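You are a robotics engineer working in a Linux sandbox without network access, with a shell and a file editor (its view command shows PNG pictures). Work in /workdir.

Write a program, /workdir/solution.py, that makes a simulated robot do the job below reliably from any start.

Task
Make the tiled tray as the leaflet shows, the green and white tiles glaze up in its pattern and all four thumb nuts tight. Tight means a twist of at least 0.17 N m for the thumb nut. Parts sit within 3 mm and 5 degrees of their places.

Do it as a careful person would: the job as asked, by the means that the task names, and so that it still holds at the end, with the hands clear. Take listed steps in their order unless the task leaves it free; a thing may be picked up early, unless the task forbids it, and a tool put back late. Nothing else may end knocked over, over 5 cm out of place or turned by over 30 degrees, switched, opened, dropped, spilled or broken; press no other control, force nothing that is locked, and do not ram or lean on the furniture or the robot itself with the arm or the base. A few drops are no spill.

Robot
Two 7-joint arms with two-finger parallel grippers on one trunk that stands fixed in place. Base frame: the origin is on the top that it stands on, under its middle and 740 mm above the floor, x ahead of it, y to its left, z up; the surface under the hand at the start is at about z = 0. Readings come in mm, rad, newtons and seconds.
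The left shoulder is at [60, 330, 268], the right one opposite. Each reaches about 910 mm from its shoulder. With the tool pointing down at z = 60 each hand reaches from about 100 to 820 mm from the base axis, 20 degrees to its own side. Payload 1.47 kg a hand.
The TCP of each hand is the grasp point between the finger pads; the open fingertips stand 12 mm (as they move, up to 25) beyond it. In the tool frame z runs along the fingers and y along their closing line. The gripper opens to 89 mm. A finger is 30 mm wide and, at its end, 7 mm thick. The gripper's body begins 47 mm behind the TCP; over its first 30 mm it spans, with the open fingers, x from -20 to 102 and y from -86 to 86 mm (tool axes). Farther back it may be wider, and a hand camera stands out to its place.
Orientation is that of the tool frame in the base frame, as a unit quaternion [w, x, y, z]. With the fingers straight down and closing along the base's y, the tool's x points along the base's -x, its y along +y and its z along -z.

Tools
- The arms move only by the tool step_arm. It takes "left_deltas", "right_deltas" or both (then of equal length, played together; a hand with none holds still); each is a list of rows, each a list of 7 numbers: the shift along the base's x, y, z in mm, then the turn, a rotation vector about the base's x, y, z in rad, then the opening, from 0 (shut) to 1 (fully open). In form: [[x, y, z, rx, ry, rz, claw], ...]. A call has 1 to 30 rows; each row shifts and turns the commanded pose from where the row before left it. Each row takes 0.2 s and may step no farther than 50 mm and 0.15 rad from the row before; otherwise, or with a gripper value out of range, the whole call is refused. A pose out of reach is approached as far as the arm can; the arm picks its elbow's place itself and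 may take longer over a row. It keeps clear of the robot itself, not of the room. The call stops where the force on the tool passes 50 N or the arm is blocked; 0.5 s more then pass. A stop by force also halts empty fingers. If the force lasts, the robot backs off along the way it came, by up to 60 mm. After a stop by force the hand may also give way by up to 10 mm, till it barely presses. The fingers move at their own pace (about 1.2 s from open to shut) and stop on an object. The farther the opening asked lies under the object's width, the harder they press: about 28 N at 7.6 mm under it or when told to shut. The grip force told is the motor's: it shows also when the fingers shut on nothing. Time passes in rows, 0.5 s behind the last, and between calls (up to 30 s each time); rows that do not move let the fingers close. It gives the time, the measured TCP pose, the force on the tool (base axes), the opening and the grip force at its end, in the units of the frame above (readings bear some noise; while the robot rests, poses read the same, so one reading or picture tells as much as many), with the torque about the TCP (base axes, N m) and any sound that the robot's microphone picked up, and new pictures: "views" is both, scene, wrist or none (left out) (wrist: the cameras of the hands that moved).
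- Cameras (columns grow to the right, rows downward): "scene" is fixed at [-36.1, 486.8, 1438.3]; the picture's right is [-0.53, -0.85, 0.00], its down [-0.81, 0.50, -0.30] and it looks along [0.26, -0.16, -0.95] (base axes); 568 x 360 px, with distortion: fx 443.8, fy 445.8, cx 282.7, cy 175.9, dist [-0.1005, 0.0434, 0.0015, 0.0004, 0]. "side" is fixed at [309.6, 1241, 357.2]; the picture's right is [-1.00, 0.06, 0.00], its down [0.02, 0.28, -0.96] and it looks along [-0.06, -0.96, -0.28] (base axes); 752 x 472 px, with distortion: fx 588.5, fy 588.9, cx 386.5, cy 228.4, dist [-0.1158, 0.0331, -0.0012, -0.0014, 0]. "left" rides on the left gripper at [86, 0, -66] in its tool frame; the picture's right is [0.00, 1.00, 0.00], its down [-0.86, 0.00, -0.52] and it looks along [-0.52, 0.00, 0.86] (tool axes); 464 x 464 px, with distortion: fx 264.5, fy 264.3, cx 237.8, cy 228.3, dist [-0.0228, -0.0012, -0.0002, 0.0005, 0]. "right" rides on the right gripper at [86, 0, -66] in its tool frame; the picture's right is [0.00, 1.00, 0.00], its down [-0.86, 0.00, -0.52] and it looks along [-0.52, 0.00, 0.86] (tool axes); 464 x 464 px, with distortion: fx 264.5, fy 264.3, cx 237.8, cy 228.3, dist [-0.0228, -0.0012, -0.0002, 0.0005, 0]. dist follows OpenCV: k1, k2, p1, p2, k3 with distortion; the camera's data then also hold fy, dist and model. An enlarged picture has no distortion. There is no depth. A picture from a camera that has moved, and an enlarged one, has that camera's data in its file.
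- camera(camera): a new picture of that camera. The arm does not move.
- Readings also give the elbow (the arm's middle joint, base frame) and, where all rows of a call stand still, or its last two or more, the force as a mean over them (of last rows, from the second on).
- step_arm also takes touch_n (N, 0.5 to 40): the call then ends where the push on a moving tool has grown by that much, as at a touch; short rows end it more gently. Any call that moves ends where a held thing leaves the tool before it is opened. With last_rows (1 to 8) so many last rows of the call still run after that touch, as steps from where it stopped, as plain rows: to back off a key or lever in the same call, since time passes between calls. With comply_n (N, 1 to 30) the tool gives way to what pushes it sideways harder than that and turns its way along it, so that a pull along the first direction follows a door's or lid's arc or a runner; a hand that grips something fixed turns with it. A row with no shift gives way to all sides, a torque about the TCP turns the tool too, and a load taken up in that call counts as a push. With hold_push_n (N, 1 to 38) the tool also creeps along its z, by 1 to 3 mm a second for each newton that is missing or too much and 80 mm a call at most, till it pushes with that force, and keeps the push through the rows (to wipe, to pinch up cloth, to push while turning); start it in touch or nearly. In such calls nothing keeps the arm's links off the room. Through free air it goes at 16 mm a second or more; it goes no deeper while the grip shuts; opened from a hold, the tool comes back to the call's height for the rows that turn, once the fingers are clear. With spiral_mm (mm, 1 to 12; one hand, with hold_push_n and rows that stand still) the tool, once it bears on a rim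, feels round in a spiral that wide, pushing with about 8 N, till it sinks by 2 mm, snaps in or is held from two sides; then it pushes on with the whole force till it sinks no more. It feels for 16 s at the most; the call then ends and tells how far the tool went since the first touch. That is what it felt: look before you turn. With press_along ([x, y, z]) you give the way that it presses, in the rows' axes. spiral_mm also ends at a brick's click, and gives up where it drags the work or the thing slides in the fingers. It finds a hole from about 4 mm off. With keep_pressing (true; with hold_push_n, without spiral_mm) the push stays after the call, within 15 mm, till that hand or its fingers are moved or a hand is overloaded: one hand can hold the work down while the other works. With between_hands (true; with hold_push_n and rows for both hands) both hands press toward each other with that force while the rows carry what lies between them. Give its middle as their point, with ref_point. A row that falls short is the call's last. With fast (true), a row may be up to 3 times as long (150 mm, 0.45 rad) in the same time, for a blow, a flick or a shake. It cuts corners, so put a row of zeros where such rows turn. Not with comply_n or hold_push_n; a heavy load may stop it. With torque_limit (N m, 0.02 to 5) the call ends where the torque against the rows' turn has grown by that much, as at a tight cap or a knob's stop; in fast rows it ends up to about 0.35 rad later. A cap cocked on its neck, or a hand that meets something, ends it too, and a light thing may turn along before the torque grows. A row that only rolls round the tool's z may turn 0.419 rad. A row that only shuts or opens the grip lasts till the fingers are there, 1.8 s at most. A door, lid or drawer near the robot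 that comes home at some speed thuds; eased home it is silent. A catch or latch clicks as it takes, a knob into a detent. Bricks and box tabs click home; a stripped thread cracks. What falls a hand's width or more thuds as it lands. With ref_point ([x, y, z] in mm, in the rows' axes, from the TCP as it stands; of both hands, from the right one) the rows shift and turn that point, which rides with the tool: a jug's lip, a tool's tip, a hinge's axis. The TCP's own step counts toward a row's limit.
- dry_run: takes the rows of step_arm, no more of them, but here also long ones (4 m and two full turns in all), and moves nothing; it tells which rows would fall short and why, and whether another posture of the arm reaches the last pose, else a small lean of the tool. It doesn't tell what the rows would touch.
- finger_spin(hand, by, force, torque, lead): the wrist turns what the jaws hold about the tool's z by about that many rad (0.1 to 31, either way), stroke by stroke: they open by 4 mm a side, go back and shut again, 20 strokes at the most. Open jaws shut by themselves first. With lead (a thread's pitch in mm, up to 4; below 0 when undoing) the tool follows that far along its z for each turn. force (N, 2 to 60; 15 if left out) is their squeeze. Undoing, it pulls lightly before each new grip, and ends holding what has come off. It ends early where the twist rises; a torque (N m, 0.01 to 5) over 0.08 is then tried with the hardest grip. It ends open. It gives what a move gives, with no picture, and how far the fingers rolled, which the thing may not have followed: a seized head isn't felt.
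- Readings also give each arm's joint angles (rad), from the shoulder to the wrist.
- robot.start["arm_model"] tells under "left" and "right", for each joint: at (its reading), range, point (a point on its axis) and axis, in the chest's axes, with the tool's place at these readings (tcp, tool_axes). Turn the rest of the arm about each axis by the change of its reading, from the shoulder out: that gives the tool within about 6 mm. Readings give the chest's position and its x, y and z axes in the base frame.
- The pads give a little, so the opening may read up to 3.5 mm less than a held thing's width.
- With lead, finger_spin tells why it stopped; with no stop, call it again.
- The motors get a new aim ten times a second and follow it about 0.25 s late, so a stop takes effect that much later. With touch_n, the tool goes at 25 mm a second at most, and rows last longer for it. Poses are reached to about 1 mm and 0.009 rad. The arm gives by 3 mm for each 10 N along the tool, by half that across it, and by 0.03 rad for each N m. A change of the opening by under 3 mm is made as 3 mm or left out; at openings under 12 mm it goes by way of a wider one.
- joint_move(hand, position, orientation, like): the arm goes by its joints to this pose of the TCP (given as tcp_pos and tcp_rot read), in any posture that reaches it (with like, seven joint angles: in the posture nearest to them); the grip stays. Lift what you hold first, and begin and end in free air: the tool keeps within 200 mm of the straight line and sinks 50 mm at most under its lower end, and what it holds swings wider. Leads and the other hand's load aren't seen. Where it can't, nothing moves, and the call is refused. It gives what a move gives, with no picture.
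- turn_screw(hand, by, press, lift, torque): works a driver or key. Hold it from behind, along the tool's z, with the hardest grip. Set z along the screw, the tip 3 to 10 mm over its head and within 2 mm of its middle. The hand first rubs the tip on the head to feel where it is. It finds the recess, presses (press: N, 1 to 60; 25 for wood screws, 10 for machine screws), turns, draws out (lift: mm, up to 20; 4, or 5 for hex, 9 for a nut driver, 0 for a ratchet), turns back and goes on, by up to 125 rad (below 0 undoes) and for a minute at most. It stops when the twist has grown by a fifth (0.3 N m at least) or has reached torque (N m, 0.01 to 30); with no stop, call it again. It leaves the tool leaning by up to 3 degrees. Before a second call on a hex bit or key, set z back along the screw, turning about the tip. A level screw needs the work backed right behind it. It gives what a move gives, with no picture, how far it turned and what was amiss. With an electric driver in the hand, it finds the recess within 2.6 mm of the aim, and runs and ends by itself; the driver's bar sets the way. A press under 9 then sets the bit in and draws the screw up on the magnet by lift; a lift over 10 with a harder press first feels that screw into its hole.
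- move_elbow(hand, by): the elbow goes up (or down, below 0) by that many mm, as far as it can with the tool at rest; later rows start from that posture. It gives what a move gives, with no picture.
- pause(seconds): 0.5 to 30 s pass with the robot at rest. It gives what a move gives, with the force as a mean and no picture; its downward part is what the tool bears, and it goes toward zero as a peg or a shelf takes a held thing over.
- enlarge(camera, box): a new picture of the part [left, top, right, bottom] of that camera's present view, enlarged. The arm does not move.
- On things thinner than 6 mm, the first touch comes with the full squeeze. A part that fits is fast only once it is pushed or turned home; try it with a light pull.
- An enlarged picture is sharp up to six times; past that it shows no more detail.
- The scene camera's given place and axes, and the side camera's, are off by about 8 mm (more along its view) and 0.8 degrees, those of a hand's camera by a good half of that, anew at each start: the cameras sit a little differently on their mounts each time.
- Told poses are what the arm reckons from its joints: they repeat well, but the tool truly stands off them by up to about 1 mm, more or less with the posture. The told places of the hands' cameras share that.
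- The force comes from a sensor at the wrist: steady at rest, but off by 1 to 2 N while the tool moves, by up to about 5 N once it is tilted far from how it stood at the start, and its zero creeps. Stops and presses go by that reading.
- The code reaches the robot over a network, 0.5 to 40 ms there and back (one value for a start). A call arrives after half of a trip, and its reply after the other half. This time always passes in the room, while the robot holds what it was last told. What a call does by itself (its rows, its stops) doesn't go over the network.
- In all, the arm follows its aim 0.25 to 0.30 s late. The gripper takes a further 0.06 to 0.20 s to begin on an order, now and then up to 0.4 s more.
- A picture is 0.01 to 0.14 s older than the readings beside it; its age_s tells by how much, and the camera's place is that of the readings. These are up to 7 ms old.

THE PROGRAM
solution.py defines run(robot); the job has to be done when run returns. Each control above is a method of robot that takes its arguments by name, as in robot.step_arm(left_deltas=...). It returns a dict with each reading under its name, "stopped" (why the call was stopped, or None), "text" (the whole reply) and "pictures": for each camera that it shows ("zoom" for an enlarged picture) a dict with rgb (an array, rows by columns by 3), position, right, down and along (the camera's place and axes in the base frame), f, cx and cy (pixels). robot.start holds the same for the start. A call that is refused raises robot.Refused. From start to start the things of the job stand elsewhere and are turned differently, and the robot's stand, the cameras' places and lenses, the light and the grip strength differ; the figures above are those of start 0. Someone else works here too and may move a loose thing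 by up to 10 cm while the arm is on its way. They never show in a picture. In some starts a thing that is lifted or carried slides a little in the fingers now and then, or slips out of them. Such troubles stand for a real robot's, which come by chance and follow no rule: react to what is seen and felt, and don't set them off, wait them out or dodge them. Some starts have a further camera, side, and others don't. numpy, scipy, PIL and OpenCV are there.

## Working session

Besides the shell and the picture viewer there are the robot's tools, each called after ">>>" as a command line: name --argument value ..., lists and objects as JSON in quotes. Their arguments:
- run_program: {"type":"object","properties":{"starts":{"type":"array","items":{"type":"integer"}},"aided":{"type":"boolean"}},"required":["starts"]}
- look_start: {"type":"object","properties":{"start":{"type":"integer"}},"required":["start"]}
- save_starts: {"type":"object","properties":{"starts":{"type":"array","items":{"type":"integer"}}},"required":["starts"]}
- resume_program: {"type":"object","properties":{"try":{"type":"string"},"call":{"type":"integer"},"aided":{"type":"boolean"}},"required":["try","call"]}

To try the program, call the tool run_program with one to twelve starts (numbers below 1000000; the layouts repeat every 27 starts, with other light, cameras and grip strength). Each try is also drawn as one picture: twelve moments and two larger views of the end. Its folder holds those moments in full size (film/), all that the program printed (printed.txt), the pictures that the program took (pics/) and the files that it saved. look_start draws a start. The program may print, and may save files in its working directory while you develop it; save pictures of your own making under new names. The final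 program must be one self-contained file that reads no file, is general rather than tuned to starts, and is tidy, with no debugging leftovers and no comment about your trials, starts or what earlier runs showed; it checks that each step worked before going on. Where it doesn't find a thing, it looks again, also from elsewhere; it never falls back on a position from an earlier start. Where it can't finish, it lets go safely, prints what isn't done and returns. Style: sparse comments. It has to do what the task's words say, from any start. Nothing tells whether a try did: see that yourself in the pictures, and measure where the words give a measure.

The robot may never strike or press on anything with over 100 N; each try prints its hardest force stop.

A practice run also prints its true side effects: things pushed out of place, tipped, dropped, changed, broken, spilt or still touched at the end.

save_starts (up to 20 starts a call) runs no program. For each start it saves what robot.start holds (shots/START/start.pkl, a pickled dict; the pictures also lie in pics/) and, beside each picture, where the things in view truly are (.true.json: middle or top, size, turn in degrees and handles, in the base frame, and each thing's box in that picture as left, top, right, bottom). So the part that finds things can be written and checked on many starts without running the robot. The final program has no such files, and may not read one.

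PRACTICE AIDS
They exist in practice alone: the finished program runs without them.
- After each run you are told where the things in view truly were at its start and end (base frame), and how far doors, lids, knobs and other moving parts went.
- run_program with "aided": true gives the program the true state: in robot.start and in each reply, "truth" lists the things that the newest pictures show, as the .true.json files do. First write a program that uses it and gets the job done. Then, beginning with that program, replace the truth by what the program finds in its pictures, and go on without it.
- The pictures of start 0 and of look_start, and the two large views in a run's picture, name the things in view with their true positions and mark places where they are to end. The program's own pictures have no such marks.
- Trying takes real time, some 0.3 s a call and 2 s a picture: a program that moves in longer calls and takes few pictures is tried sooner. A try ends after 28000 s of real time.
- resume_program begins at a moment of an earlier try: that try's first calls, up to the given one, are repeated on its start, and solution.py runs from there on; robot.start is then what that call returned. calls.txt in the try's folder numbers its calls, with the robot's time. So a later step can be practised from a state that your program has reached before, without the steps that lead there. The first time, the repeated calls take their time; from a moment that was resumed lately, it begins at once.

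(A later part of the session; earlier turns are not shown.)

```bash
cd /workdir && cat src/b_arm.py; cat dev/t35.py; cat dev/wrap.py dev/full.py dev/lg; ls runs | tail -30
```

```text
# ---------------------------------------------------------------- one arm

UPPER_ARM, FOREARM, WRIST_OFFSET, HAND_LENGTH, FULL_GAP = 297.7, 351.2, 76, 247, 88.8
DOWN = np.diag([-1.0, 1, -1, 1])


class Mishap(Exception):
    """Something went wrong that another attempt may put right."""


class Blocked(Mishap):
    """A move fell short."""


def tool_pose(x, y, z, yaw):
    """Fingers straight down, with the camera on the side opposite to yaw."""
    return pose(x, y, z, yaw) @ DOWN


def raised(T, height):
    return pose(z=height) @ T


def tilt_of(T):
    return np.arccos(min(abs(T[2, 2]), 1))


@lru_cache(maxsize=None)
def hand_points(gap):
    """Points of the fingers, the camera, the gripper's body and the wrist, in tool axes."""
    fingers = finger_boxes(gap)
    return np.vstack([box_points(fingers[::4], 8), box_points(fingers, 20),
                      box_points([(68, -18, -88, 102, 18, -47), (-38, -55, -130, 38, 55, -85)], 50),
                      box_points([(-38, -45, -280, 38, 45, -200)], 100)])


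def outfit(gap, kind=None, grasp=None):
    """Points of the hand and of what it holds, in tool axes."""
    hand = hand_points(round(gap))
    return np.vstack([hand, Part(kind, grasp).points(25)]) if kind else hand


class Arm:
    def __init__(self, robot, name):
        self.robot, self.name, self.reply = robot, name, robot.start
        model = robot.start['arm_model'][name]
        self.shoulder = np.add(model['point'][0], robot.start['chest position'])
        self.sense, self.outward = np.sign(model['axis'][0][2]), np.sign(self.shoulder[1])
        self.gap = FULL_GAP
        self.mount = inv(self.T) @ camera_pose(robot.start['pictures'][name])
        self.error, self.calibrated, self.table = np.eye(4), False, None
        self.load, self.grasp, self.taken_at = None, None, None

    def reading(self, key):
        return np.array(self.reply[f'{self.name}_{key}'], float)

    @property
    def T(self):
        T = pose(*self.reading('tcp_pos'))
        T[:3, :3] = Rotation.from_quat(np.roll(self.reading('tcp_rot'), -1)).as_matrix()
        return T

    def outfit(self):
        return outfit(float(self.reading('opening')), self.load and self.load.kind, self.grasp)

    def polar(self, T):
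        """Radius and bearing from the shoulder, height, roll of the wrist, and lean about the tool's x and y."""
        x, y = T[:2, 3] - self.shoulder[:2]
        bearing = np.arctan2(y, x)
        return np.array([np.hypot(x, y), bearing, T[2, 3], wrap(yaw_of(T) - bearing - PI),
                         -np.arcsin(T[2, 1]), np.arctan2(T[2, 0], -T[2, 2])])

    def from_polar(self, radius, bearing, z, roll, lean_x=0.0, lean_y=0.0):
        x, y = self.shoulder[:2] + radius * np.array([np.cos(bearing), np.sin(bearing)])
        return tool_pose(x, y, z, bearing + roll + PI) @ tipped(lean_x, lean_y)

    def present_polar(self):
        polar, joint = self.polar(self.T), -self.sense * self.reading('joint angles')[6]
        polar[3] = joint + wrap(polar[3] - joint)
        return polar

    def joints(self, T):
        """Shoulder, elbow and wrist for that pose of the tool, with the elbow up."""
        flange = T[:3, 3] - HAND_LENGTH * T[:3, 2]
        outward = unit((flange - self.shoulder) * [1, 1, 0])
        wrist = flange - WRIST_OFFSET * unit(outward - outward @ T[:3, 2] * T[:3, 2])
        span = max(norm(wrist - self.shoulder), 1)
        rise = (np.arcsin((wrist[2] - self.shoulder[2]) / span)
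                + np.arccos(np.clip((UPPER_ARM ** 2 + span ** 2 - FOREARM ** 2) / (2 * UPPER_ARM * span), -1, 1)))
        elbow = self.shoulder + UPPER_ARM * (np.cos(rise) * outward + [0, 0, np.sin(rise)])
        return self.shoulder, elbow, wrist

    def skeleton(self, T):
        joints = [*self.joints(T), *apply(T, [[0, 0, -HAND_LENGTH], [0, 0, -40], [60, 0, -70]])]
        return np.vstack([np.linspace(a, b, 5) for a, b in zip(joints, joints[1:])])

    def bulge(self, T):
        """The middle of the shoulder's housing, which stands out to the inner side."""
        return apply(pose(*self.shoulder, self.polar(T)[1]), [0, -70 * self.outward, 0])

    def follow(self, poses, gaps=None, **options):
        """Runs a row for each pose; False if the touch or twist that was asked for ended the move."""
        gaps = gaps or [self.gap] * len(poses)
        rows = [[*difference(a, b).tolist(), min(float(gap) / FULL_GAP, 1.0)]
                for a, b, gap in zip([self.T, *poses], poses, gaps)]
        for first in range(0, len(rows), 30):
            last = min(first + 30, len(rows)) - 1
            self.reply = self.robot.step_arm(**{f'{self.name}_deltas': rows[first:last + 1]}, **options)
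            stop, self.gap = self.reply['stopped'] or '', gaps[last]
            if 'left the tool' in stop and self.load:
                raise Mishap('the part slipped out of the fingers')
            if stop and options:
                return False
            if stop or apart(poses[last], self.T) > 12:
                raise Blocked(f'the {self.name} hand did not get to its aim')
        return True

    def line(self, target, step=25.0, turn=0.14, **options):
        six = difference(self.T, target)
        count = int(max(norm(six[:3]) / step, norm(six[3:]) / turn)) + 1
        return self.follow([advanced(self.T, six * (i + 1) / count) for i in range(count)], **options)

    def shift(self, x=0.0, y=0.0, z=0.0):
        self.line(pose(x, y, z) @ self.T, 10)

    def hover(self, target, height):
        """Comes down to that height over the target in stages, each of which corrects the last one's error."""
        for above in (7, 3, 0):
            self.line(raised(target, height + above), 10)

    def touch(self, target, beyond, step, force=2.5):
        """Sinks to the target's height and beyond till it touches; gives how far it stayed short."""
        short = self.T[2, 3] - target[2, 3]
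        for _ in range(3):
            self.line(raised(self.T, -short - beyond), step, touch_n=force)
            before, short = short, self.T[2, 3] - target[2, 3]
            if short < 2 or short > before - 0.7:
                break
        return short

    def circle(self, radius):
        """Rubs the load round on what it bears on, pressing lightly."""
        centre = self.T
        radii = radius * np.r_[0, 0.5, np.ones(17), 0.5, 0]
        self.follow([pose(r * np.cos(i * PI / 8), r * np.sin(i * PI / 8), -1.3) @ centre for i, r in enumerate(radii)]
                    + [centre])

    def roll_to(self, target):
        angle = wrap(yaw_of(self.T) - yaw_of(target))
        self.follow([self.T @ pose(yaw=a) for a in np.linspace(0, angle, int(abs(angle) / 0.415) + 2)[1:]] + [target])

    def grip(self, gap):
        if gap != self.gap:
            self.follow([self.T], [gap])
        return self.reading('opening')

    def holds(self):
        return self.load is not None and self.reading('opening') > self.gap + 2 and self.reading('grasp_force') > 4

    def winding(self):
        """How far the posture has drifted from that with the elbow up."""
        return norm(self.reading('joint angles')[[2, 4]] * [1, 1.7])

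    def unwind(self):
        """Brings the elbow back over the line from the shoulder to the upright hand."""
        _, bearing, _, roll, _, _ = self.polar(self.T)
        links = apply(pose(yaw=-bearing), np.diff(self.joints(self.T), axis=0))
        upper, fore = np.arctan2(links[:, 0], links[:, 2])
        like = np.array([self.sense * bearing, upper, 0, fore - upper, 0, PI - fore, -self.sense * roll])
        self.reply = self.robot.joint_move(hand=self.name, position=self.reading('tcp_pos').tolist(),
                                           orientation=self.reading('tcp_rot').tolist(), like=like.tolist())
        if self.reply['stopped']:
            raise Blocked(f'the {self.name} arm could not be unwound')

    def spin(self, angle, torque):
        """Turns a nut on by one stroke; True once it takes that torque."""
        self.reply = self.robot.finger_spin(hand=self.name, by=angle, lead=1.0, torque=torque)
        self.gap = float(self.reading('opening'))
        return 'torque asked for' in (self.reply['stopped'] or '')

    def wring(self, angle, torque):
        """Turns a nut slowly with the hardest grip, which may slip on the knurls; True once it takes that torque."""
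        gap, arc = self.gap, [self.T @ pose(yaw=a) for a in np.linspace(0, angle, 30)]
        self.follow(arc, [0] * len(arc), torque_limit=torque)
        felt = 'torque grew' in (self.reply['stopped'] or '')
        self.grip(gap)
        return felt

    def view_of(self, picture):
        view = View(picture, self.error, self.table)
        self.table, view.tool = view.table, view.told @ inv(self.mount)
        view.hide_fingers(self.reading('opening'), 1.5 if self.calibrated else 8)
        if self.load:
            self.load.T, view.loads = view.tool @ self.grasp, [self.load]
        return view

    def look(self):
        time.sleep(0.3)  # the arm lags its aim, and a picture is a little old
        return self.view_of(self.robot.camera(camera=self.name)['pictures'][self.name])
from tv import *
import collections,sol
def track(b,view,tiles,play=2):
    frame=[p for p in b.tray if p.material!=BRASS and (tiles or not p.is_tile)]
    trial=[Part(p.kind,p.T) for p in frame]
    for p in trial: p.inlaid=p.is_tile
    r=fit([view],trial,[p for p in b.parts if p not in frame],play*np.array([1,1,.5,.001,.001,.005]),play+1)
    return r,trial[0].T
R=collections.defaultdict(list)
for d in sorted(glob.glob('/workdir/runs/027_*')):
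    run=d.split('/')[-1].replace('start',''); L=open(d+'/out.txt').read().splitlines(); fresh=False
    for a,l in zip(L,L[1:]):
        if 'put_in' in l: fresh=True
        if 'gauge_load' in a and ' track ' in l and fresh:
            fresh=False; n=int(l.split()[0]); v,b=snap(run,n); k=len(b.placed)//2
            if k<1: continue
            row=[]
            for tiles in (0,1):
                r,T=track(b,v,tiles); o=inv(b.board.T)@T; row+=[*o[:2,3],np.degrees(yaw_of(o)),r.support]
            R[k].append(row)
            if max(np.abs(row[:2]+row[4:6]))>1.5: print(run,n,k,np.array(row))
for k in sorted(R):
    a=np.array(R[k]); print(k,len(a),'rms',np.sqrt((a**2).mean(0)),'minsupport',a[:,[3,7]].min(0))


import pickle, traceback, sys, os, zlib, base64
np.set_printoptions(precision=1, suppress=True, linewidth=220)
DEV = dict(skip_tighten=False, steps=None, out='out.txt')
class Spy:
    def __init__(s, robot):
        s.r, s.start, s.Refused, s.rec, s.clock, s.truth, s.snaps = robot, robot.start, robot.Refused, [], 0, None, {}
        s.states = {}
        if DEV.get('state'): s.start = {**s.start, **DEV['state']['start']}
    def __getattr__(s, name):
        def call(**k):
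            try: r = getattr(s.r, name)(**k)
            except s.Refused as e:
                s.rec.append((name, k, str(e))); P('REFUSED', name, str(e)[:300]); raise
            s.rec.append((name, k, r)); s.clock = r.get('clock', s.clock)
            if name == 'camera': s.truth = r.get('truth')
            st = r.get('stopped')
            if st and 'as much as was asked' not in st: P('STOP', name, st[:160])
            for key in r:
                if ' hand ' in key or (key == 'sound' and r[key]): P('KEY', key, r[key])
            return r
        return call
DEPTH = [0]
def P(*a): print('%4d %4.0f' % (len(SPY.rec), SPY.clock), ' ' * DEPTH[0], *a, file=OUT, flush=True)
def fT(T):
    e = np.degrees([yaw_of(T), tilt_of(T)])
    return '(%.1f,%.1f,%.1f|%.1f%s)' % (*T[:3, 3], e[0], ' t%.1f' % e[1] if e[1] > .3 else '')
def F(a):
    if isinstance(a, Arm): return a.name[0].upper()
    if isinstance(a, Part): return ''.join(w[0] for w in a.kind.split()) + fT(a.T)
    if isinstance(a, Step): return 'S%d' % STEPS.index(a)
    if isinstance(a, View): return 'view'
    if isinstance(a, np.ndarray) and a.shape == (4, 4): return fT(a)
    if isinstance(a, (list, tuple)): return '[' + ' '.join(F(x) for x in (a if len(a) < 5 else a[-1:])) + ']'
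    if isinstance(a, float): return '%.2f' % a
    return str(a)[:40]
def trace(cls, name, before=True, after=False, extra=None):
    f = getattr(cls, name)
    def g(self, *a, **k):
        if before: P(name, *map(F, a), *[F(v) for v in k.values()])
        DEPTH[0] += 1; del FITS[:]
        try: r = f(self, *a, **k)
        except Mishap as e:
            if not getattr(e, 'told', 0): P('MISHAP', e); e.told = 1; MISHAPS.append('%d:%s' % (len(SPY.rec), e))
            raise
        finally: DEPTH[0] -= 1
        if after: P(name, *([] if before else map(F, a[:2])), '->', F(r), extra(self, *a) if extra else '')
        return r
    setattr(cls, name, g)
FITS, MISHAPS, EXAMS = [], [], []
_fit = fit
def fit(*a):
    r = _fit(*a); FITS.append('%.2f/%.2f/%.2f' % r[:3]); return r
_fm = fit_mount
def fit_mount(*a):
    E, s = _fm(*a); P('mount', difference(np.eye(4), E) * [1, 1, 1, 1000, 1000, 1000], '%.2f' % s, F(a[1]), err(a[1])); return E, s
def err(p):
    T = [t for t in SPY.truth or [] if t['name'].endswith(p.kind)]
    if not T: return ''
    t = min(T, key=lambda t: norm(t['centre'] - p.centre)); d = p.centre - t['centre']
    return 'err%s%s%s' % (d[:2] if p.kind == 'board' else d, '' if 'nut' in p.kind else '%.1f' % wrap(np.degrees(yaw_of(p.T)) - t['yaw'], 180), ' TILT%d' % t['tilt'] if t['tilt'] else '')
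_look = Arm.look
def look(arm):
    v = _look(arm); b = JOB.bench
    SPY.snaps[len(SPY.rec)] = dict(name=arm.name, error=arm.error, mount=arm.mount, opening=float(arm.reading('opening')), table=arm.table,
        load=arm.load and (arm.load.kind, arm.load.T), tray=[(p.kind, p.T) for p in b.tray], loose=[(p.kind, p.T) for p in b.loose])
    return v
Arm.look = look
_init = Assembly.__init__
def init(self, robot):
    global JOB
    _init(self, robot); JOB = self
    if DEV.get('state'): restore(self, DEV['state'])
def state(j):
    b = j.bench; pp = lambda p: (p.kind, p.T)
    return zlib.compress(pickle.dumps(dict(arms=[dict(error=a.error, mount=a.mount, table=a.table, gap=a.gap, calibrated=True) for a in j.arms],
        bench=dict(empty=b.empty, depth=b.depth.astype(np.float32), seen=b.seen, top=b.top, unsearched=b.unsearched), board=pp(b.board),
        start={'arm_model': SPY.start['arm_model'], 'pictures': {h: {k: v for k, v in SPY.start['pictures'][h].items() if k != 'rgb'} for h in ('left', 'right')}},
        placed={STEPS.index(s): pp(p) for s, p in b.placed.items()}, loose=[pp(p) for p in b.loose], rests=[pp(p) for p in b.rests], tight=[STEPS.index(s) for s in j.tight])))
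def restore(j, s):
    b = j.bench; vars(b).update(s['bench']); b.board = Part(*s['board']); b.loose = [Part(*p) for p in s['loose']]
    b.placed = {STEPS[i]: Part(*p) for i, p in s['placed'].items()}; j.tight = {STEPS[i] for i in s['tight']}
    for a, d in zip(j.arms, s['arms']): vars(a).update(d)
    j.survey = j.choose_first_side = lambda: None; b.rests = [Part(*p) for p in s.get('rests', s['loose']) if 'tile' in p[0]]
    for p in b.loose: p.trust = SURVEYED
_build = Assembly.build
def build(j, steps):
    if DEV.get('state') and len(steps) <= len(DEV['state']['placed']): return
    if len(MISHAPS) > DEV.get('cap', 99): raise RuntimeError('cap')
    SPY.states[len(SPY.rec)] = state(j); P('BUILD', len(steps) - 1); return _build(j, steps)
Assembly.build = build
Assembly.__init__ = init
_refresh = Bench.refresh
def refresh(b, view, *a):
    old = list(b.loose); r = _refresh(b, view, *a)
    for p in old:
        if p not in b.loose: P('- gone', F(p), err(p))
    for p in b.loose:
        if p not in old: P('+ new', F(p), err(p))
    return r
Bench.refresh = refresh
_route = Rig.route
def route(j, arm, T):
    r = _route(j, arm, T); b = arm.outfit(); k = [j.risk(arm, t, b) for t in r[::-2]]; p = arm.polar(T)
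    P('go', F(arm), fT(T), 'r%.0f roll%.1f rows%d risk %.2f max %.2f q35 %s elb %.0f' % (p[0], p[3], len(r), k[0], max(k), arm.reading('joint angles')[[2, 4]], norm(arm.reading('elbow') - arm.joints(arm.T)[1]))); return r
Rig.route = route
def hand(a, *_): return 'F%s %s open%.1f' % (a.reading('contact_force'), 'dev%s' % (difference(_[0], a.T)[[0, 1, 5]] * [1, 1, 1000]) if _ and np.ndim(_[0]) else '', a.reading('opening'))
for n in 'pick set_aside move_aside drag haul put_in tighten inspect relocate_tray calibrate find_board free_hands'.split(): trace(Assembly, n)
trace(Arm, 'touch', False, True, hand); trace(Arm, 'spin', False, True, hand); trace(Arm, 'wring', False, True, hand)
trace(Arm, 'unwind', False, True, lambda a: '%s %s' % (a.reading('joint angles'), fT(a.T))); trace(Arm, 'circle')
trace(Assembly, 'gauge_load', False, True, lambda j, a: '%s grasp%s %s' % (FITS, fT(DOWN @ a.grasp), err(a.load)))
trace(Assembly, 'start_thread', False, True, lambda j, a, *_: hand(a))
trace(Bench, 'track', False, True, lambda b, *_: '%s %s %s' % (FITS, F(b.board), err(b.board)))
trace(Bench, 'confirm', False, True, lambda b, v, p: '%s rel%s %s' % (FITS, fT(inv(b.board.T) @ p.T), err(p)))
trace(Bench, 'forget'); trace(Assembly, "loosen"); trace(Assembly, "shove"); trace(Assembly, 'examine', True, True, lambda j, g: 'clutter %d' % len(j.bench.loose[-1].clutter) if j.bench.loose else '')
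trace(Bench, 'rummage', False, True)
_adopt = Assembly.adopt
def adopt(j, s):
    r = _adopt(j, s)
    if r: P('ADOPT', F(s), F(j.bench.placed[s]))
    return r
Assembly.adopt = adopt
_rec = recognise
def recognise(*a):
    s, p = _rec(*a); EXAMS.append(len(SPY.rec)); P('RECOG %.2f' % s, F(p), p.toppled, err(p)); return s, p
_tighten = Assembly.tighten
def tighten(j, step, *a):
    if DEV['skip_tighten'] and STEPS.index(step) not in DEV.get('but', ()): j.tight.add(step)
    else: return _tighten(j, step, *a)
Assembly.tighten = tighten
def squeeze():
    for n, k, r in SPY.rec:
        for p in (r.get('pictures') or {}).values() if isinstance(r, dict) else ():
            p['rgb'] = cv2.imencode('.jpg', np.asarray(p['rgb']), [cv2.IMWRITE_JPEG_QUALITY, 94, cv2.IMWRITE_JPEG_SAMPLING_FACTOR, cv2.IMWRITE_JPEG_SAMPLING_FACTOR_444])[1].tobytes()
_run = run
def run(robot):
    global SPY, OUT
    SPY, OUT, t = Spy(robot), open(DEV['out'], 'w'), time.time()
    if DEV['steps']: del STEPS[DEV['steps']:]
    try: _run(SPY)
    except Exception:
        P(traceback.format_exc()); print(traceback.format_exc()[-250:])
    finally:
        if DEV['out'] == 'out.txt': squeeze(); pickle.dump((SPY.start, SPY.rec, SPY.snaps), open('rec.pkl', 'wb')); pickle.dump(SPY.states, open('states.pkl', 'wb'))
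        print('sim %.0f real %.0f cpu %.0f placed %d tight %d' % (SPY.clock, time.time() - t, time.process_time(), len(JOB.bench.placed), len(JOB.tight)), ' | '.join(m.replace('the ', '') for m in MISHAPS)[:300])
DEV.update(cap=25)
#!/bin/bash
# lg RUN from to [extra grep -v]
awk -v a=$2 -v b=$3 '$1>=a && $1<=b' /workdir/runs/${1/_/_start}/out.txt | grep -v "confirm.*True\|inspect\|BUILD${4:+\|$4}" | sed 's/  */ /g; s/ view//g; s/^ *\([0-9]*\) [0-9]* /\1 /; s/out of reach, approached as far as the arm can//; s/; the commanded pose.*//' | cut -c1-${W:-170}
025_start32
025_start57
025_start59
025_start77
026_start100
026_start104
026_start107
026_start82
026_start85
026_start89
026_start93
026_start98
027_start108
027_start109
027_start111
027_start112
027_start113
027_start114
027_start116
027_start117
027_start119
027_start125
027_start131
027_start134
f_start0
f_start13
f_start3
f_start4
f_start5
f_start9
```

```bash
cd /workdir && cat src/a_vision.py
```

```text
"""Assembles the tiled tray: long rails, white tiles, green tiles, short rails, thumb nuts.

Lengths are in mm, angles in rad, poses are 4x4 matrices in the base frame.
A part's frame has x along its length and its origin in the middle of its underside.
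"""
import itertools
import time
from collections import namedtuple
from functools import lru_cache

import cv2
import numpy as np
from numpy.linalg import inv, norm
from scipy import ndimage
from scipy.spatial.distance import cdist
from scipy.spatial.transform import Rotation

PI = np.pi
RING = np.array([[np.cos(a), np.sin(a), 0] for a in np.arange(48) * PI / 24])

# ---------------------------------------------------------------- the kit

BOARD_TOP, RAIL_TOP, STUD_TOP, REST_TOP = 10, 30, 37, 12
STUDS = [(u, v) for u in (-111, 111) for v in (-86, 86)]
NUT_RADIUS, NUT_HEIGHT, NUT_BORE, COLLAR_RADIUS, COLLAR_HEIGHT = 10.8, 16, 3.1, 6.5, 4
BOXES = {
    'board': [(-120, -95, 0, 120, 95, BOARD_TOP)]
             + [(u - 3, v - 3, 0, u + 3, v + 3, STUD_TOP) for u, v in STUDS],
    'long rail': [(-120, -9, 0, 120, 9, 10), (-101.5, -9, 0, 101.5, 9, 20)],
    'short rail': [(-95, -9, 10, 95, 9, 20), (-76.5, -9, 0, 76.5, 9, 20)],
    'white tile': [(-50, -24.5, 0, 50, 24.5, 9)],
    'green tile': [(-50, -24.5, 0, 50, 24.5, 9)],
    'thumb nut': [(-11, -6, 0, 11, 6, NUT_HEIGHT), (-6, -11, 0, 6, 11, NUT_HEIGHT)],
}
KIT = {'long rail': 2, 'short rail': 2, 'white tile': 2, 'green tile': 4, 'thumb nut': 4}
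FINGERTIPS = {'long rail': 6, 'short rail': 11, 'white tile': 2, 'green tile': 2, 'thumb nut': 6}
GLIMPSED, SURVEYED, EXAMINED = range(3)
OTHER, TABLE, PLY, WOOD, BRASS, GREEN, WHITE, UNSEEN = range(8)
MATERIAL = {'board': PLY, 'long rail': WOOD, 'short rail': WOOD,
            'white tile': WHITE, 'green tile': GREEN, 'thumb nut': BRASS}
ROUNDING = {PLY: 0.6, WOOD: 0.6, WHITE: 1.2, GREEN: 1.2, BRASS: 1.3}


# ---------------------------------------------------------------- geometry

def pose(x=0.0, y=0.0, z=0.0, yaw=0.0):
    c, s = np.cos(yaw), np.sin(yaw)
    return np.array([[c, -s, 0, x], [s, c, 0, y], [0, 0, 1, z], [0, 0, 0, 1.0]])


def twist(six):
    T = np.eye(4)
    T[:3, :3] = cv2.Rodrigues(np.array(six[3:6], float))[0]
    T[:3, 3] = six[:3]
    return T


def tipped(about_x=0.0, about_y=0.0):
    return twist([0, 0, 0, about_x, 0, 0]) @ twist([0, 0, 0, 0, about_y, 0])


def apply(T, points):
    return np.asarray(points, float) @ T[:3, :3].T + T[:3, 3]


def yaw_of(T):
    return np.arctan2(-T[0, 1], T[1, 1])


def wrap(angle, period=2 * PI):
    return (angle + period / 2) % period - period / 2


def unit(vectors):
    return vectors / np.maximum(norm(vectors, axis=-1, keepdims=True), 1e-9)


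def cheapest(options):
    return min(options, key=lambda option: option[0])


def best(options):
    return max(options, key=lambda option: option[0])


def difference(a, b):
    """Shift and rotation vector, in base axes, that lead from pose a to pose b."""
    turn = Rotation.from_matrix(b[:3, :3] @ a[:3, :3].T).as_rotvec()
    return np.r_[b[:3, 3] - a[:3, 3], turn]


def apart(a, b):
    return norm(difference(a, b) * [1, 1, 1, 100, 100, 100])


def advanced(T, six):
    out = twist(six)
    out[:3, :3] = out[:3, :3] @ T[:3, :3]
    out[:3, 3] += T[:3, 3]
    return out


def box_points(boxes, step):
    """Points that fill the boxes, their corners included."""
    grids = [np.meshgrid(*[np.linspace(b[i], b[i + 3], int((b[i + 3] - b[i]) / step) + 2) for i in range(3)])
             for b in boxes]
    return np.vstack([np.stack(grid, -1).reshape(-1, 3) for grid in grids])


def tip_reach(opening):
    """How far the fingertips stand beyond the TCP; the fingers swing on links."""
    return np.sqrt(55 ** 2 - (opening / 2 - 8.9) ** 2) - 29.6


def finger_boxes(opening):
    y, z = opening / 2, tip_reach(opening)
    one = [(-15, y, z - 8, 15, y + 7, z), (-16, y, z - 42, 16, y + 13, z - 8),
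           (-19, y + 2, z - 60, 19, y + 27, z - 38), (-19, min(y + 2, 14), -72, 19, y + 42, z - 54)]
    return np.array(one + [(a, -e, c, d, -b, f) for a, b, c, d, e, f in one])


def box_distance(boxes, points):
    """Signed distance of points from a body made of boxes."""
    d = np.maximum(boxes[:, :3] - points[..., None, :], points[..., None, :] - boxes[:, 3:])
    return (norm(np.maximum(d, 0), axis=-1) + np.minimum(d.max(-1), 0)).min(-1)


class Part:
    """A part that has toppled is kept as an upright one in its place, with toppled as its true z axis."""

    def __init__(self, kind, T):
        self.kind, self.T, self.material, self.is_tile = kind, T, MATERIAL[kind], 'tile' in kind
        self.trust, self.inlaid, self.toppled, self.clutter = GLIMPSED, False, None, np.zeros((0, 3))
        self.boxes = np.array(BOXES[kind], float)
        self.body = self.boxes[:1] if kind == 'board' else self.boxes
        self.size = self.body[:, 3:].max(0) - self.body[:, :3].min(0)

    @property
    def centre(self):
        return apply(self.T, [0, 0, self.size[2] / 2])

    @property
    def top(self):
        return apply(self.T, box_points(self.boxes, 1000))[:, 2].max() + 12 * (self.toppled is not None)

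    def points(self, step):
        return apply(self.T, box_points(self.body, step))

    def distance(self, points):
        return box_distance(self.boxes, apply(inv(self.T), points))

    def hit(self, eye, points):
        """Where the rays from the eye enter the part: 1 at the points, inf for a miss."""
        back = inv(self.T)
        origin = apply(back, eye)
        ray = (apply(back, points) - origin)[:, None] + 1e-9
        a, b = (self.boxes[:, :3] - origin) / ray, (self.boxes[:, 3:] - origin) / ray
        near, far = np.minimum(a, b).max(-1), np.maximum(a, b).min(-1)
        return np.where(near < far, near, np.inf).min(-1)

    def outline(self, eye):
        """Points of the silhouette (of an inlaid tile, of its top) in the part's frame, with tangents and normals."""
        eye, r = apply(inv(self.T), eye), ROUNDING[self.material]
        rows = []
        if self.material == BRASS:
            for radius, z, side in ((COLLAR_RADIUS, 0, -1), (NUT_RADIUS, COLLAR_HEIGHT, -1), (NUT_RADIUS, NUT_HEIGHT, 1)):
                p = RING * (radius - r) + [0, 0, z - side * r]
                on = (((eye - p) * RING).sum(1) > 0) != (side * (eye[2] - z) > 0)
                if radius < NUT_RADIUS:
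                    on &= norm((p * (eye[2] - COLLAR_HEIGHT) + eye * COLLAR_HEIGHT)[:, :2], axis=1) > NUT_RADIUS * abs(eye[2])
                rows.append(np.c_[p, np.cross([0, 0, 1], RING), RING + [0, 0, side]][on])
            for out, z in itertools.product(unit(np.cross([[0, 0, 1], [0, 0, -1]], eye)), range(7, 14)):
                rows.append(np.r_[out[:2] * (NUT_RADIUS - r), z, 0, 0, 1, out])
        else:
            for box, (a, b, c) in itertools.product(self.body, ((0, 1, 2), (1, 0, 2), (2, 0, 1))):
                ends, n = {-1: box[:3] + r, 1: box[3:] - r}, int(5 + (box[a + 3] - box[a]) / 5)
                for sb, sc in itertools.product((-1, 1), repeat=2):
                    faces_b, faces_c = sb * (eye[b] - ends[sb][b]) > 0, sc * (eye[c] - ends[sc][c]) > 0
                    if (faces_c and c == 2) if self.inlaid else faces_b != faces_c:
                        edge = np.zeros((n, 9))
                        edge[:, a] = np.linspace(ends[-1][a] + 1.5, ends[1][a] - 1.5, n)
                        edge[:, [b, c, 3 + a, 6 + b, 6 + c]] = ends[sb][b], ends[sc][c], 1, sb, sc * (not faces_c)
                        rows.append(edge[1::3] if a == 2 else edge)
        p, tangent, away = np.split(np.vstack(rows), 3, axis=1)
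        out = unit(np.cross(tangent, p - eye))
        out *= np.sign((out * away).sum(1, keepdims=True))
        return p + r * out, tangent, out


def size_of(kind):
    return Part(kind, pose()).size


def bore_outline(top):
    return RING[::2] * NUT_BORE + [0, 0, NUT_HEIGHT * top], np.cross([0, 0, 1], RING[::2]), -RING[::2]


# ---------------------------------------------------------------- pictures

def chroma(rgb):
    """Log ratios red to green and green to blue, and log brightness."""
    log = np.log(rgb + 8)
    return np.stack([log[..., 0] - log[..., 1], log[..., 1] - log[..., 2], log[..., 1]], -1)


def table_colour(colours, last):
    a, b, light = np.moveaxis(colours, -1, 0)
    if last is None:
        pink = (a > 0.08) & (a < 0.45) & (abs(b) < 0.2) & (a - b > 0.05)
    else:
        pink = np.hypot(a - last[0], b - last[1]) < 0.08
    pink &= light > 4.2
    if pink.mean() > 0.08:
        return np.median(colours[pink], 0)
    return np.array([0.23, 0.03, 5.0]) if last is None else last


def materials(colours):
    """The material of each pixel, from its colour relative to the table's."""
    a, b, light = np.moveaxis(colours, -1, 0)
    return np.select(
        [(a < -0.33) & (b > 0.02),
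         (b > 0.57) | ((b > 0.46) & (a < -0.02)),
         (b > 0.13) & (a < 0.3) & (a > 0.22 * b - 0.07),
         (b > 0.13) & (a < 0.3),
         (a < -0.125) & (light > -0.25),
         (abs(a) < 0.125) & (b > -0.13) & (light > -1.1)],
        [GREEN, BRASS, WOOD, PLY, WHITE, TABLE], OTHER).astype(np.uint8)


def camera_pose(picture):
    u, _, v = np.linalg.svd(np.array([picture[k] for k in ('right', 'down', 'along')], float).T)
    T = pose(*picture['position'])
    T[:3, :3] = u @ v
    return T


class View:
    def __init__(self, picture, error=np.eye(4), table=None):
        self.told = camera_pose(picture)
        self.T = self.told @ error
        self.focal = np.array([picture['f'], picture.get('fy', picture['f'])])
        self.middle = np.array([picture['cx'], picture['cy']]) - 0.5
        self.lens = picture.get('dist', np.zeros(5))
        self.rgb = cv2.GaussianBlur(np.asarray(picture['rgb'], np.float32), (0, 0), 0.6)
        colours = chroma(self.rgb)
        self.table = table_colour(colours, table)
        self.labels = materials(colours - self.table)
        self.labels[[0, 1, -2, -1]] = self.labels[:, [0, 1, -2, -1]] = UNSEEN
        self.tool, self.loads = None, []

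    @property
    def eye(self):
        return self.T[:3, 3]

    def paint(self, image, T, boxes, value):
        corners = self.project(apply(T, box_points(boxes, 1000)))
        cv2.fillConvexPoly(image, cv2.convexHull(corners.round().astype(np.int32)), value)

    def hide_fingers(self, opening, margin):
        for box in finger_boxes(opening):
            self.paint(self.labels, self.tool, [box + np.repeat([-margin, margin], 3)], UNSEEN)

    def project(self, points):
        q = (np.asarray(points) - self.eye) @ self.T[:3, :3]
        depth = np.maximum(q[..., 2], 1.0)
        x, y = q[..., 0] / depth, q[..., 1] / depth
        r2 = np.minimum(x * x + y * y, 2.5)
        k1, k2, p1, p2, k3 = self.lens
        gain = 1 + r2 * (k1 + r2 * (k2 + r2 * k3)) + 2 * (p1 * y.clip(-2, 2) + p2 * x.clip(-2, 2))
        return np.stack([x * gain + p2 * r2, y * gain + p1 * r2], -1) * self.focal + self.middle

    def label(self, pixels, image=None):
        at = np.rint(np.clip(pixels, 0, np.array(self.labels.shape[::-1]) - 1)).astype(int)
        return (self.labels if image is None else image)[at[..., 1], at[..., 0]]

    def label_at(self, points):
        return self.label(self.project(points))

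    def covered(self, parts, margin):
        """The pixels that show one of the parts, taken that much wider."""
        mask = np.zeros_like(self.labels)
        for part in parts:
            self.paint(mask, part.T, part.boxes + np.array([-1, -1, 0, 1, 1, 0]) * margin, 1)
        return mask


def likeness(labels, material):
    """1 where the labels show that material, less for those that it is mistaken for."""
    table = np.zeros(UNSEEN + 1)
    table[material] = 1
    for other, value in {BRASS: {WOOD: 0.8, PLY: 0.75}, WOOD: {BRASS: 0.8, PLY: 0.4},
                         PLY: {WOOD: 0.6, BRASS: 0.6, WHITE: 0.5}, GREEN: {WHITE: 0.3}}.get(material, {}).items():
        table[other] = value
    return table[labels]


# ---------------------------------------------------------------- fitting shapes to edges

Edges = namedtuple('Edges', 'view points pixels normals found weights tangents share')
Fit = namedtuple('Fit', 'support share spread agreement')


def find_edges(view, part, others, reach):
    """Looks across the part's visible silhouette, reach mm to either side, for its edge."""
    local, tangent, out = part.outline(view.eye)
    rim = len(local)
    facing = unit(view.eye - part.centre) @ part.T[:3, 2]
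    if part.material == BRASS and reach < 4 and norm(part.centre - view.eye) < 230 and abs(facing) > 0.55:
        local, tangent, out = (np.vstack(pair) for pair in zip((local, tangent, out), bore_outline(facing > 0)))
    points, beside = apply(part.T, local), apply(part.T, local + 0.9 * out)
    pixels = view.project(points)
    along = unit(view.project(apply(part.T, local + 0.2 * tangent)) - pixels)
    normals = np.c_[-along[:, 1], along[:, 0]]
    scale = ((view.project(beside) - pixels) * normals).sum(1) / 0.9
    normals *= np.sign(scale)[:, None]
    visible = (view.label(pixels + 3 * normals) != UNSEEN) & (view.label(pixels - 3 * normals) != UNSEEN)
    outermost = np.isinf(part.hit(view.eye, beside)) | (part.material == BRASS)
    real = outermost | part.inlaid
    for other in others:
        if other is not part:
            visible &= other.hit(view.eye, 2 * points - beside) > 0.997
            if other.material == part.material:
                visible &= (other.hit(view.eye, beside) > 1.25) & (other.distance(points) > 4.5)
    keep = visible & real
    points, pixels, along, normals = points[keep], pixels[keep], along[keep], normals[keep]
    share = keep.sum() / max(real.sum(), 1)
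    if not keep.any():
        return Edges(view, points, pixels, normals, keep[keep], scale[keep], tangent[keep], share)

    bore = np.flatnonzero(keep) >= rim
    span = np.clip(reach * abs(scale[keep]), 2.5, 60)[:, None]
    offsets = np.arange(-int(2 * span.max()) - 10, int(2 * span.max()) + 11) / 2
    line = pixels[:, None] + offsets[:, None] * normals[:, None]
    profile = sum(cv2.remap(view.rgb, (line + k * along[:, None]).astype(np.float32), None, cv2.INTER_LINEAR,
                            borderMode=cv2.BORDER_REPLICATE) for k in (-1, 0, 1)) / 3
    labels = view.label(line)
    like = likeness(labels, part.material)
    like[bore] = profile[bore, :, 1] > 0.55 * profile[bore, :, 1].max(1, keepdims=True)
    like = ndimage.uniform_filter1d(like, 7, axis=1)
    inner, outer = like[:, 5:-15], like[:, 15:-5]
    colours = chroma(profile) * [1.5, 1.5, 0.8]
    if part.material == GREEN:  # as dark as the joints between tiles, so only its hue tells it from them
        profile = colours = profile @ [[-0.0125], [0.025], [-0.0125]]
    step = norm(colours[:, 7:-13] - colours[:, 13:-7], axis=2)
    offsets = offsets[10:-10]
    score = step / (step + 0.3) * (0.15 + inner) * (1.15 - outer) * (1 - 0.4 * (offsets / span) ** 2)
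    hidden = ndimage.maximum_filter1d(labels, 9, axis=1)[:, 10:-10] == UNSEEN
    score[(abs(offsets) > span) | hidden] = 0
    peak, rows = score.argmax(1), np.arange(len(points))

    window = profile[rows[:, None], peak[:, None] + np.arange(5, 16)]
    slope = np.einsum('ijk,ik->ij', np.diff(window, axis=1), window[:, -1] - window[:, 0]).clip(0) ** 2
    fine = slope @ (np.arange(10) / 2 - 2.25) / np.maximum(slope.sum(1), 1e-6)
    found = (score[rows, peak] > 0.07) & (step[rows, peak] > 0.1)
    weights = np.where(points[:, 2] > part.centre[2], 1.0, 0.4) * np.where(outermost[keep], 1.0, 0.25)
    return Edges(view, points, pixels + (offsets[peak] + fine)[:, None] * normals, normals,
                 found, weights, tangent[keep], share)


def misfit(edges, motion=np.eye(4)):
    return np.concatenate([((e.view.project(apply(motion, e.points)) - e.pixels) * e.normals).sum(1)
                           for e in edges])


def solve(residual, x, sigma, edges, reach):
    """Robust Gauss-Newton with a prior around zero; gives x and its covariance."""
    trust = np.concatenate([e.found * e.weights for e in edges])
    prior = np.diag(1 / sigma ** 2)
    for scale in np.geomspace(max(2 * reach, 1), max(reach / 4, 0.6), 4):
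        r = residual(x)
        jacobian = np.stack([(residual(x + d) - r) / 1e-5 for d in np.eye(len(x)) * 1e-5], 1)
        step = np.zeros(len(x))
        for _ in range(4):
            weighted = jacobian.T * trust / (1 + ((r + jacobian @ step) / (2 * scale)) ** 2) ** 2
            covariance = inv(weighted @ jacobian + prior)
            step = -covariance @ (weighted @ r + prior @ x)
        x = x + step
    return x, covariance


def reaches(first):
    return [r for r in (24, 12, 6, 3) if r <= first] + [1.2, 1.2]


def fit(views, parts, others, sigma, reach):
    """Moves the parts as one body onto their edges; sigma is its freedom in the first part's axes."""
    frame = parts[0].T @ pose(z=parts[0].size[2] / 2)
    back, before = inv(frame), [p.T for p in parts]
    x, sigma = np.zeros(6), np.array(sigma, float)
    for r in reaches(reach):
        undo = frame @ inv(twist(x)) @ back
        edges = [find_edges(v, p, [*parts, *others, *v.loads], r) for v in views for p in parts]
        x, covariance = solve(lambda y: misfit(edges, frame @ twist(y) @ back @ undo), x, sigma, edges, r)
        for p, T in zip(parts, before):
            p.T = frame @ twist(x) @ back @ T
    slack = np.concatenate([np.maximum(1.3, 0.6 * e.view.focal[0] / norm(e.points - e.view.eye, axis=1))
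                            for e in edges])
    off = np.where(np.concatenate([e.found for e in edges]), abs(misfit(edges, frame @ twist(x) @ back @ undo)) / slack, 9)
    tangents = abs(np.vstack([e.tangents for e in edges]))
    groups = [tangents[:, 0] > 0.7, tangents[:, 1] > 0.7] if len(parts) == 1 else [tangents[:, 2] < 0.7]
    weights = np.concatenate([e.weights for e in edges])
    support = min([np.average(off[g] < 1, weights=weights[g]) for g in groups if g.sum() > 3], default=0.0)
    return Fit(support, np.mean([e.share for e in edges]), np.sqrt(covariance.diagonal()[:2].max()),
               weights @ np.exp(-off ** 2 / 2) / max(weights.sum(), 1))


def fit_mount(views, board, play):
    """Finds how a hand camera truly sits on its mount, from views of the board, whose place has that much play.

    The tool stands off its told pose too: by a tilt that all the views share, and by a little more in each.
    """
    sigma = np.r_[[8] * 3, [0.012] * 3, play, play, play / 150, 0.005, 0.005, ([0.25] * 3 + [0.0012] * 3) * len(views)]
    start, x = board.T, 0 * sigma

    def place(y):
        for v, own in zip(views, y[11:].reshape(-1, 6)):
            v.T = advanced(v.tool, own + [0, 0, 0, y[9], y[10], 0]) @ inv(v.tool) @ v.told @ twist(y)
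        return start @ pose(y[6], y[7], 0, y[8])

    for r in [24] + reaches(24):
        undo = inv(board.T)
        edges = [find_edges(v, board, [], r) for v in views]
        edges = [e._replace(weights=e.points[:, 2] > BOARD_TOP - 2) for e in edges]  # the foot is lost in shadow
        x, _ = solve(lambda y: misfit(edges, place(y) @ undo), x, sigma, edges, r)
        board.T = place(x)
    close = [(e.found & (abs(misfit([e], board.T @ undo)) < 1.5))[e.weights] for e in edges]
    return twist(x), min(good.sum() / max(len(good), 30) for good in close)


def colour_match(view, part, others):
    """How well the part's inside has its colour, and how much of its surroundings is table."""
    grid = box_points([np.r_[-0.36 * part.size[:2], 0, 0.36 * part.size[:2], 0]], 6)
    points = apply(part.T, grid + [0, 0, part.size[2] * 0.7])
    labels = view.label_at(points)
    seen = labels != UNSEEN
    for other in others:
        if other is not part:
            seen &= other.hit(view.eye, points) > 0.98
    local, _, out = part.outline(view.eye)
    around = view.label_at(apply(part.T, local + 7 * out))
    inside = likeness(labels[seen], part.material).sum() / max(seen.sum(), 1)
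    return inside, np.sum(around == TABLE) / max(np.sum(around != UNSEEN), 1)


def flat(z_play=0.5):
    return [15, 15, z_play, 0.002, 0.002, 0.2]


def blobs(view, labels, heights, step=2.0):
    """Rectangles (pose, length, width) round the places that show those labels at all the heights."""
    radius = min(1.5 * view.eye[2], 520)
    axis = np.arange(-radius, radius, step)
    x, y = np.meshgrid(axis + view.eye[0], axis + view.eye[1])
    mask = np.all([np.isin(view.label_at(np.dstack([x, y, 0 * x + z])), labels) for z in heights], 0)
    mask = cv2.morphologyEx(ndimage.binary_fill_holes(mask).astype(np.uint8), cv2.MORPH_OPEN, np.ones((3, 3)))
    for contour in cv2.findContours(mask, cv2.RETR_EXTERNAL, cv2.CHAIN_APPROX_NONE)[0]:
        (cx, cy), (a, b), angle = cv2.minAreaRect(contour)
        yaw = np.radians(angle if a > b else angle + 90)
        yield pose(x[0, 0] + cx * step, y[0, 0] + cy * step, 0, yaw), (max(a, b) + 1) * step, (min(a, b) + 1) * step


def candidates(view):
    for T, length, width in blobs(view, (WOOD, BRASS), (5, 10, 15)):
        if 150 < length < 275 and 10 < width < 38:
            yield [Part(kind, T) for kind in ('long rail', 'short rail')]
    for T, length, width in blobs(view, (WOOD, BRASS, PLY), (9,)):
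        if length < 48 and 16 < width < 32:
            yield [Part('thumb nut', T)]
    for kind in ('white tile', 'green tile'):
        for T, length, width in blobs(view, (MATERIAL[kind],), (REST_TOP + 4, REST_TOP + 8)):
            if 80 < length < 122 and 36 < width < 68:
                yield [Part(kind, T @ pose(z=REST_TOP))]


def fit_lying(view, part, others):
    """Fits a part in the plane that it lies in; a tile's rounded edges make its size a poor guide to its height."""
    before, height = part.T, part.centre[2]
    result = fit([view], [part], others, flat(6 if part.is_tile else 0.5), 6)
    ray = part.centre - view.eye
    part.T = pose(*ray * (height - part.centre[2]) / ray[2]) @ part.T
    part.T = advanced(before, difference(before, part.T) * [1, 1, 0, 0, 0, 1])
    return result


def discover(view, known):
    """Parts that lie flat in the picture and aren't among the known ones."""
    new = []
    for options in candidates(view):
        if any(p.distance(options[0].centre) < 6 for p in known + new):
            continue
        rated = []
        for part in options:
            result = fit_lying(view, part, known)
            inside, on_table = colour_match(view, part, known)
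            ends = view.label_at(apply(part.T, [[side * (part.size[0] / 2 + 4), 0, 9] for side in (-1, 1)]))
            whole = result.share > 0.7 and result.spread < 3 and UNSEEN not in ends
            if whole and result.support > 0.7 and inside > 0.72 and on_table > 0.4:
                rated.append((result.support + inside, part))
        if rated:
            new.append(best(rated)[1])
    return new


def plane(near, radius, step, z):
    return np.mgrid[-radius:radius + 1:step, -radius:radius + 1:step, :1].transpose(1, 2, 3, 0)[:, :, 0] + [*near[:2], z]


def match(grid, inside, outside, kind, yaws, band):
    """The pose on the grid that has the most of one image inside the part and of the other in a band round it."""
    step = round(grid[1, 0, 0] - grid[0, 0, 0])
    n = int((norm(size_of(kind)[:2]) / 2 + band) / step)
    patch, matches = plane((0, 0), n * step, step, 9.5), []
    for yaw in yaws:
        distance = Part(kind, pose(yaw=yaw)).distance(patch)
        score = sum(cv2.filter2D(image.astype(np.float32), -1, mask / mask.sum(), borderType=cv2.BORDER_CONSTANT)
                    for image, mask in ((inside, distance < 1), (outside, (distance > 3) & (distance < band))))
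        row, column = np.unravel_index(score.argmax(), score.shape)
        matches.append((score.max(), pose(*grid[row, column], yaw)))
    return best(matches)


def recognise(views, guess, known):
    """Tries each way in which a fallen part can come to rest; gives the best one's agreement and the part."""
    middle = pose(z=10 if guess.material == BRASS else guess.size[2] / 2)
    if guess.material == BRASS:
        ways = [(pose(yaw=yaw) @ tipped(0, tilt), (0.02 + 0.2 * np.sin(tilt), 0.02))
                for tilt, yaw in [(0, 0), (PI, 0), *itertools.product((0.87, PI / 2), np.arange(8) * PI / 4)]]
    elif guess.material == WOOD:
        ways = [(tipped(roll), (0.02, 0.1)) for roll in np.arange(4) * PI / 2]
    else:
        ways = [(tipped(*tilt), (0.1, 0.1)) for tilt in [(0, 0), (0.7, 0), (-0.7, 0), *0.25 * RING[::12, :2]]]
    trials = []
    for way, play in ways:
        part = Part(guess.kind, guess.T @ middle @ way @ inv(middle))
        for reach in (12 if part.is_tile else 6, 3):
            result = fit(views, [part], known, [15, 15, 15, *play, 0.1], reach)
        colour = np.median([colour_match(view, part, known)[0] for view in views])
        trials.append((result.agreement - max(0.7 - colour, 0), part))
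    return best(trials)


def stand_in(part):
    """Poses a fallen part like an upright one that the fingers would take at the same spot."""
    T, up = part.T, part.T[:3, 2]
    roll, (x, y, z) = np.arctan2(T[2, 1], T[2, 2]), apply(T, [0, 0, 10])
    if part.material == BRASS:
        if up[2] < 0.85:
            part.T, part.toppled = pose(x, y, z - (9 if up[2] > -0.7 else 7), np.arctan2(up[1], up[0])), up
    elif part.material == WOOD:
        part.T = T @ pose(z=10) @ tipped(-roll) @ pose(z=-10)
        if z < 13:
            part.T = pose(x, y, 0, yaw_of(part.T))
        if abs(roll) > PI / 4:
            part.T, part.toppled = part.T @ pose(z=12.7 - FINGERTIPS[part.kind]), up
    elif abs(roll) > 0.12:
        heel, low_edge = max(min(abs(roll), 0.25), abs(roll) - 0.45), pose(0, -np.copysign(24.5, roll), 9)
        part.T = T @ low_edge @ tipped(np.copysign(heel, roll) - roll) @ inv(low_edge) @ pose(z=11 * heel - 1)
        part.toppled = up
```

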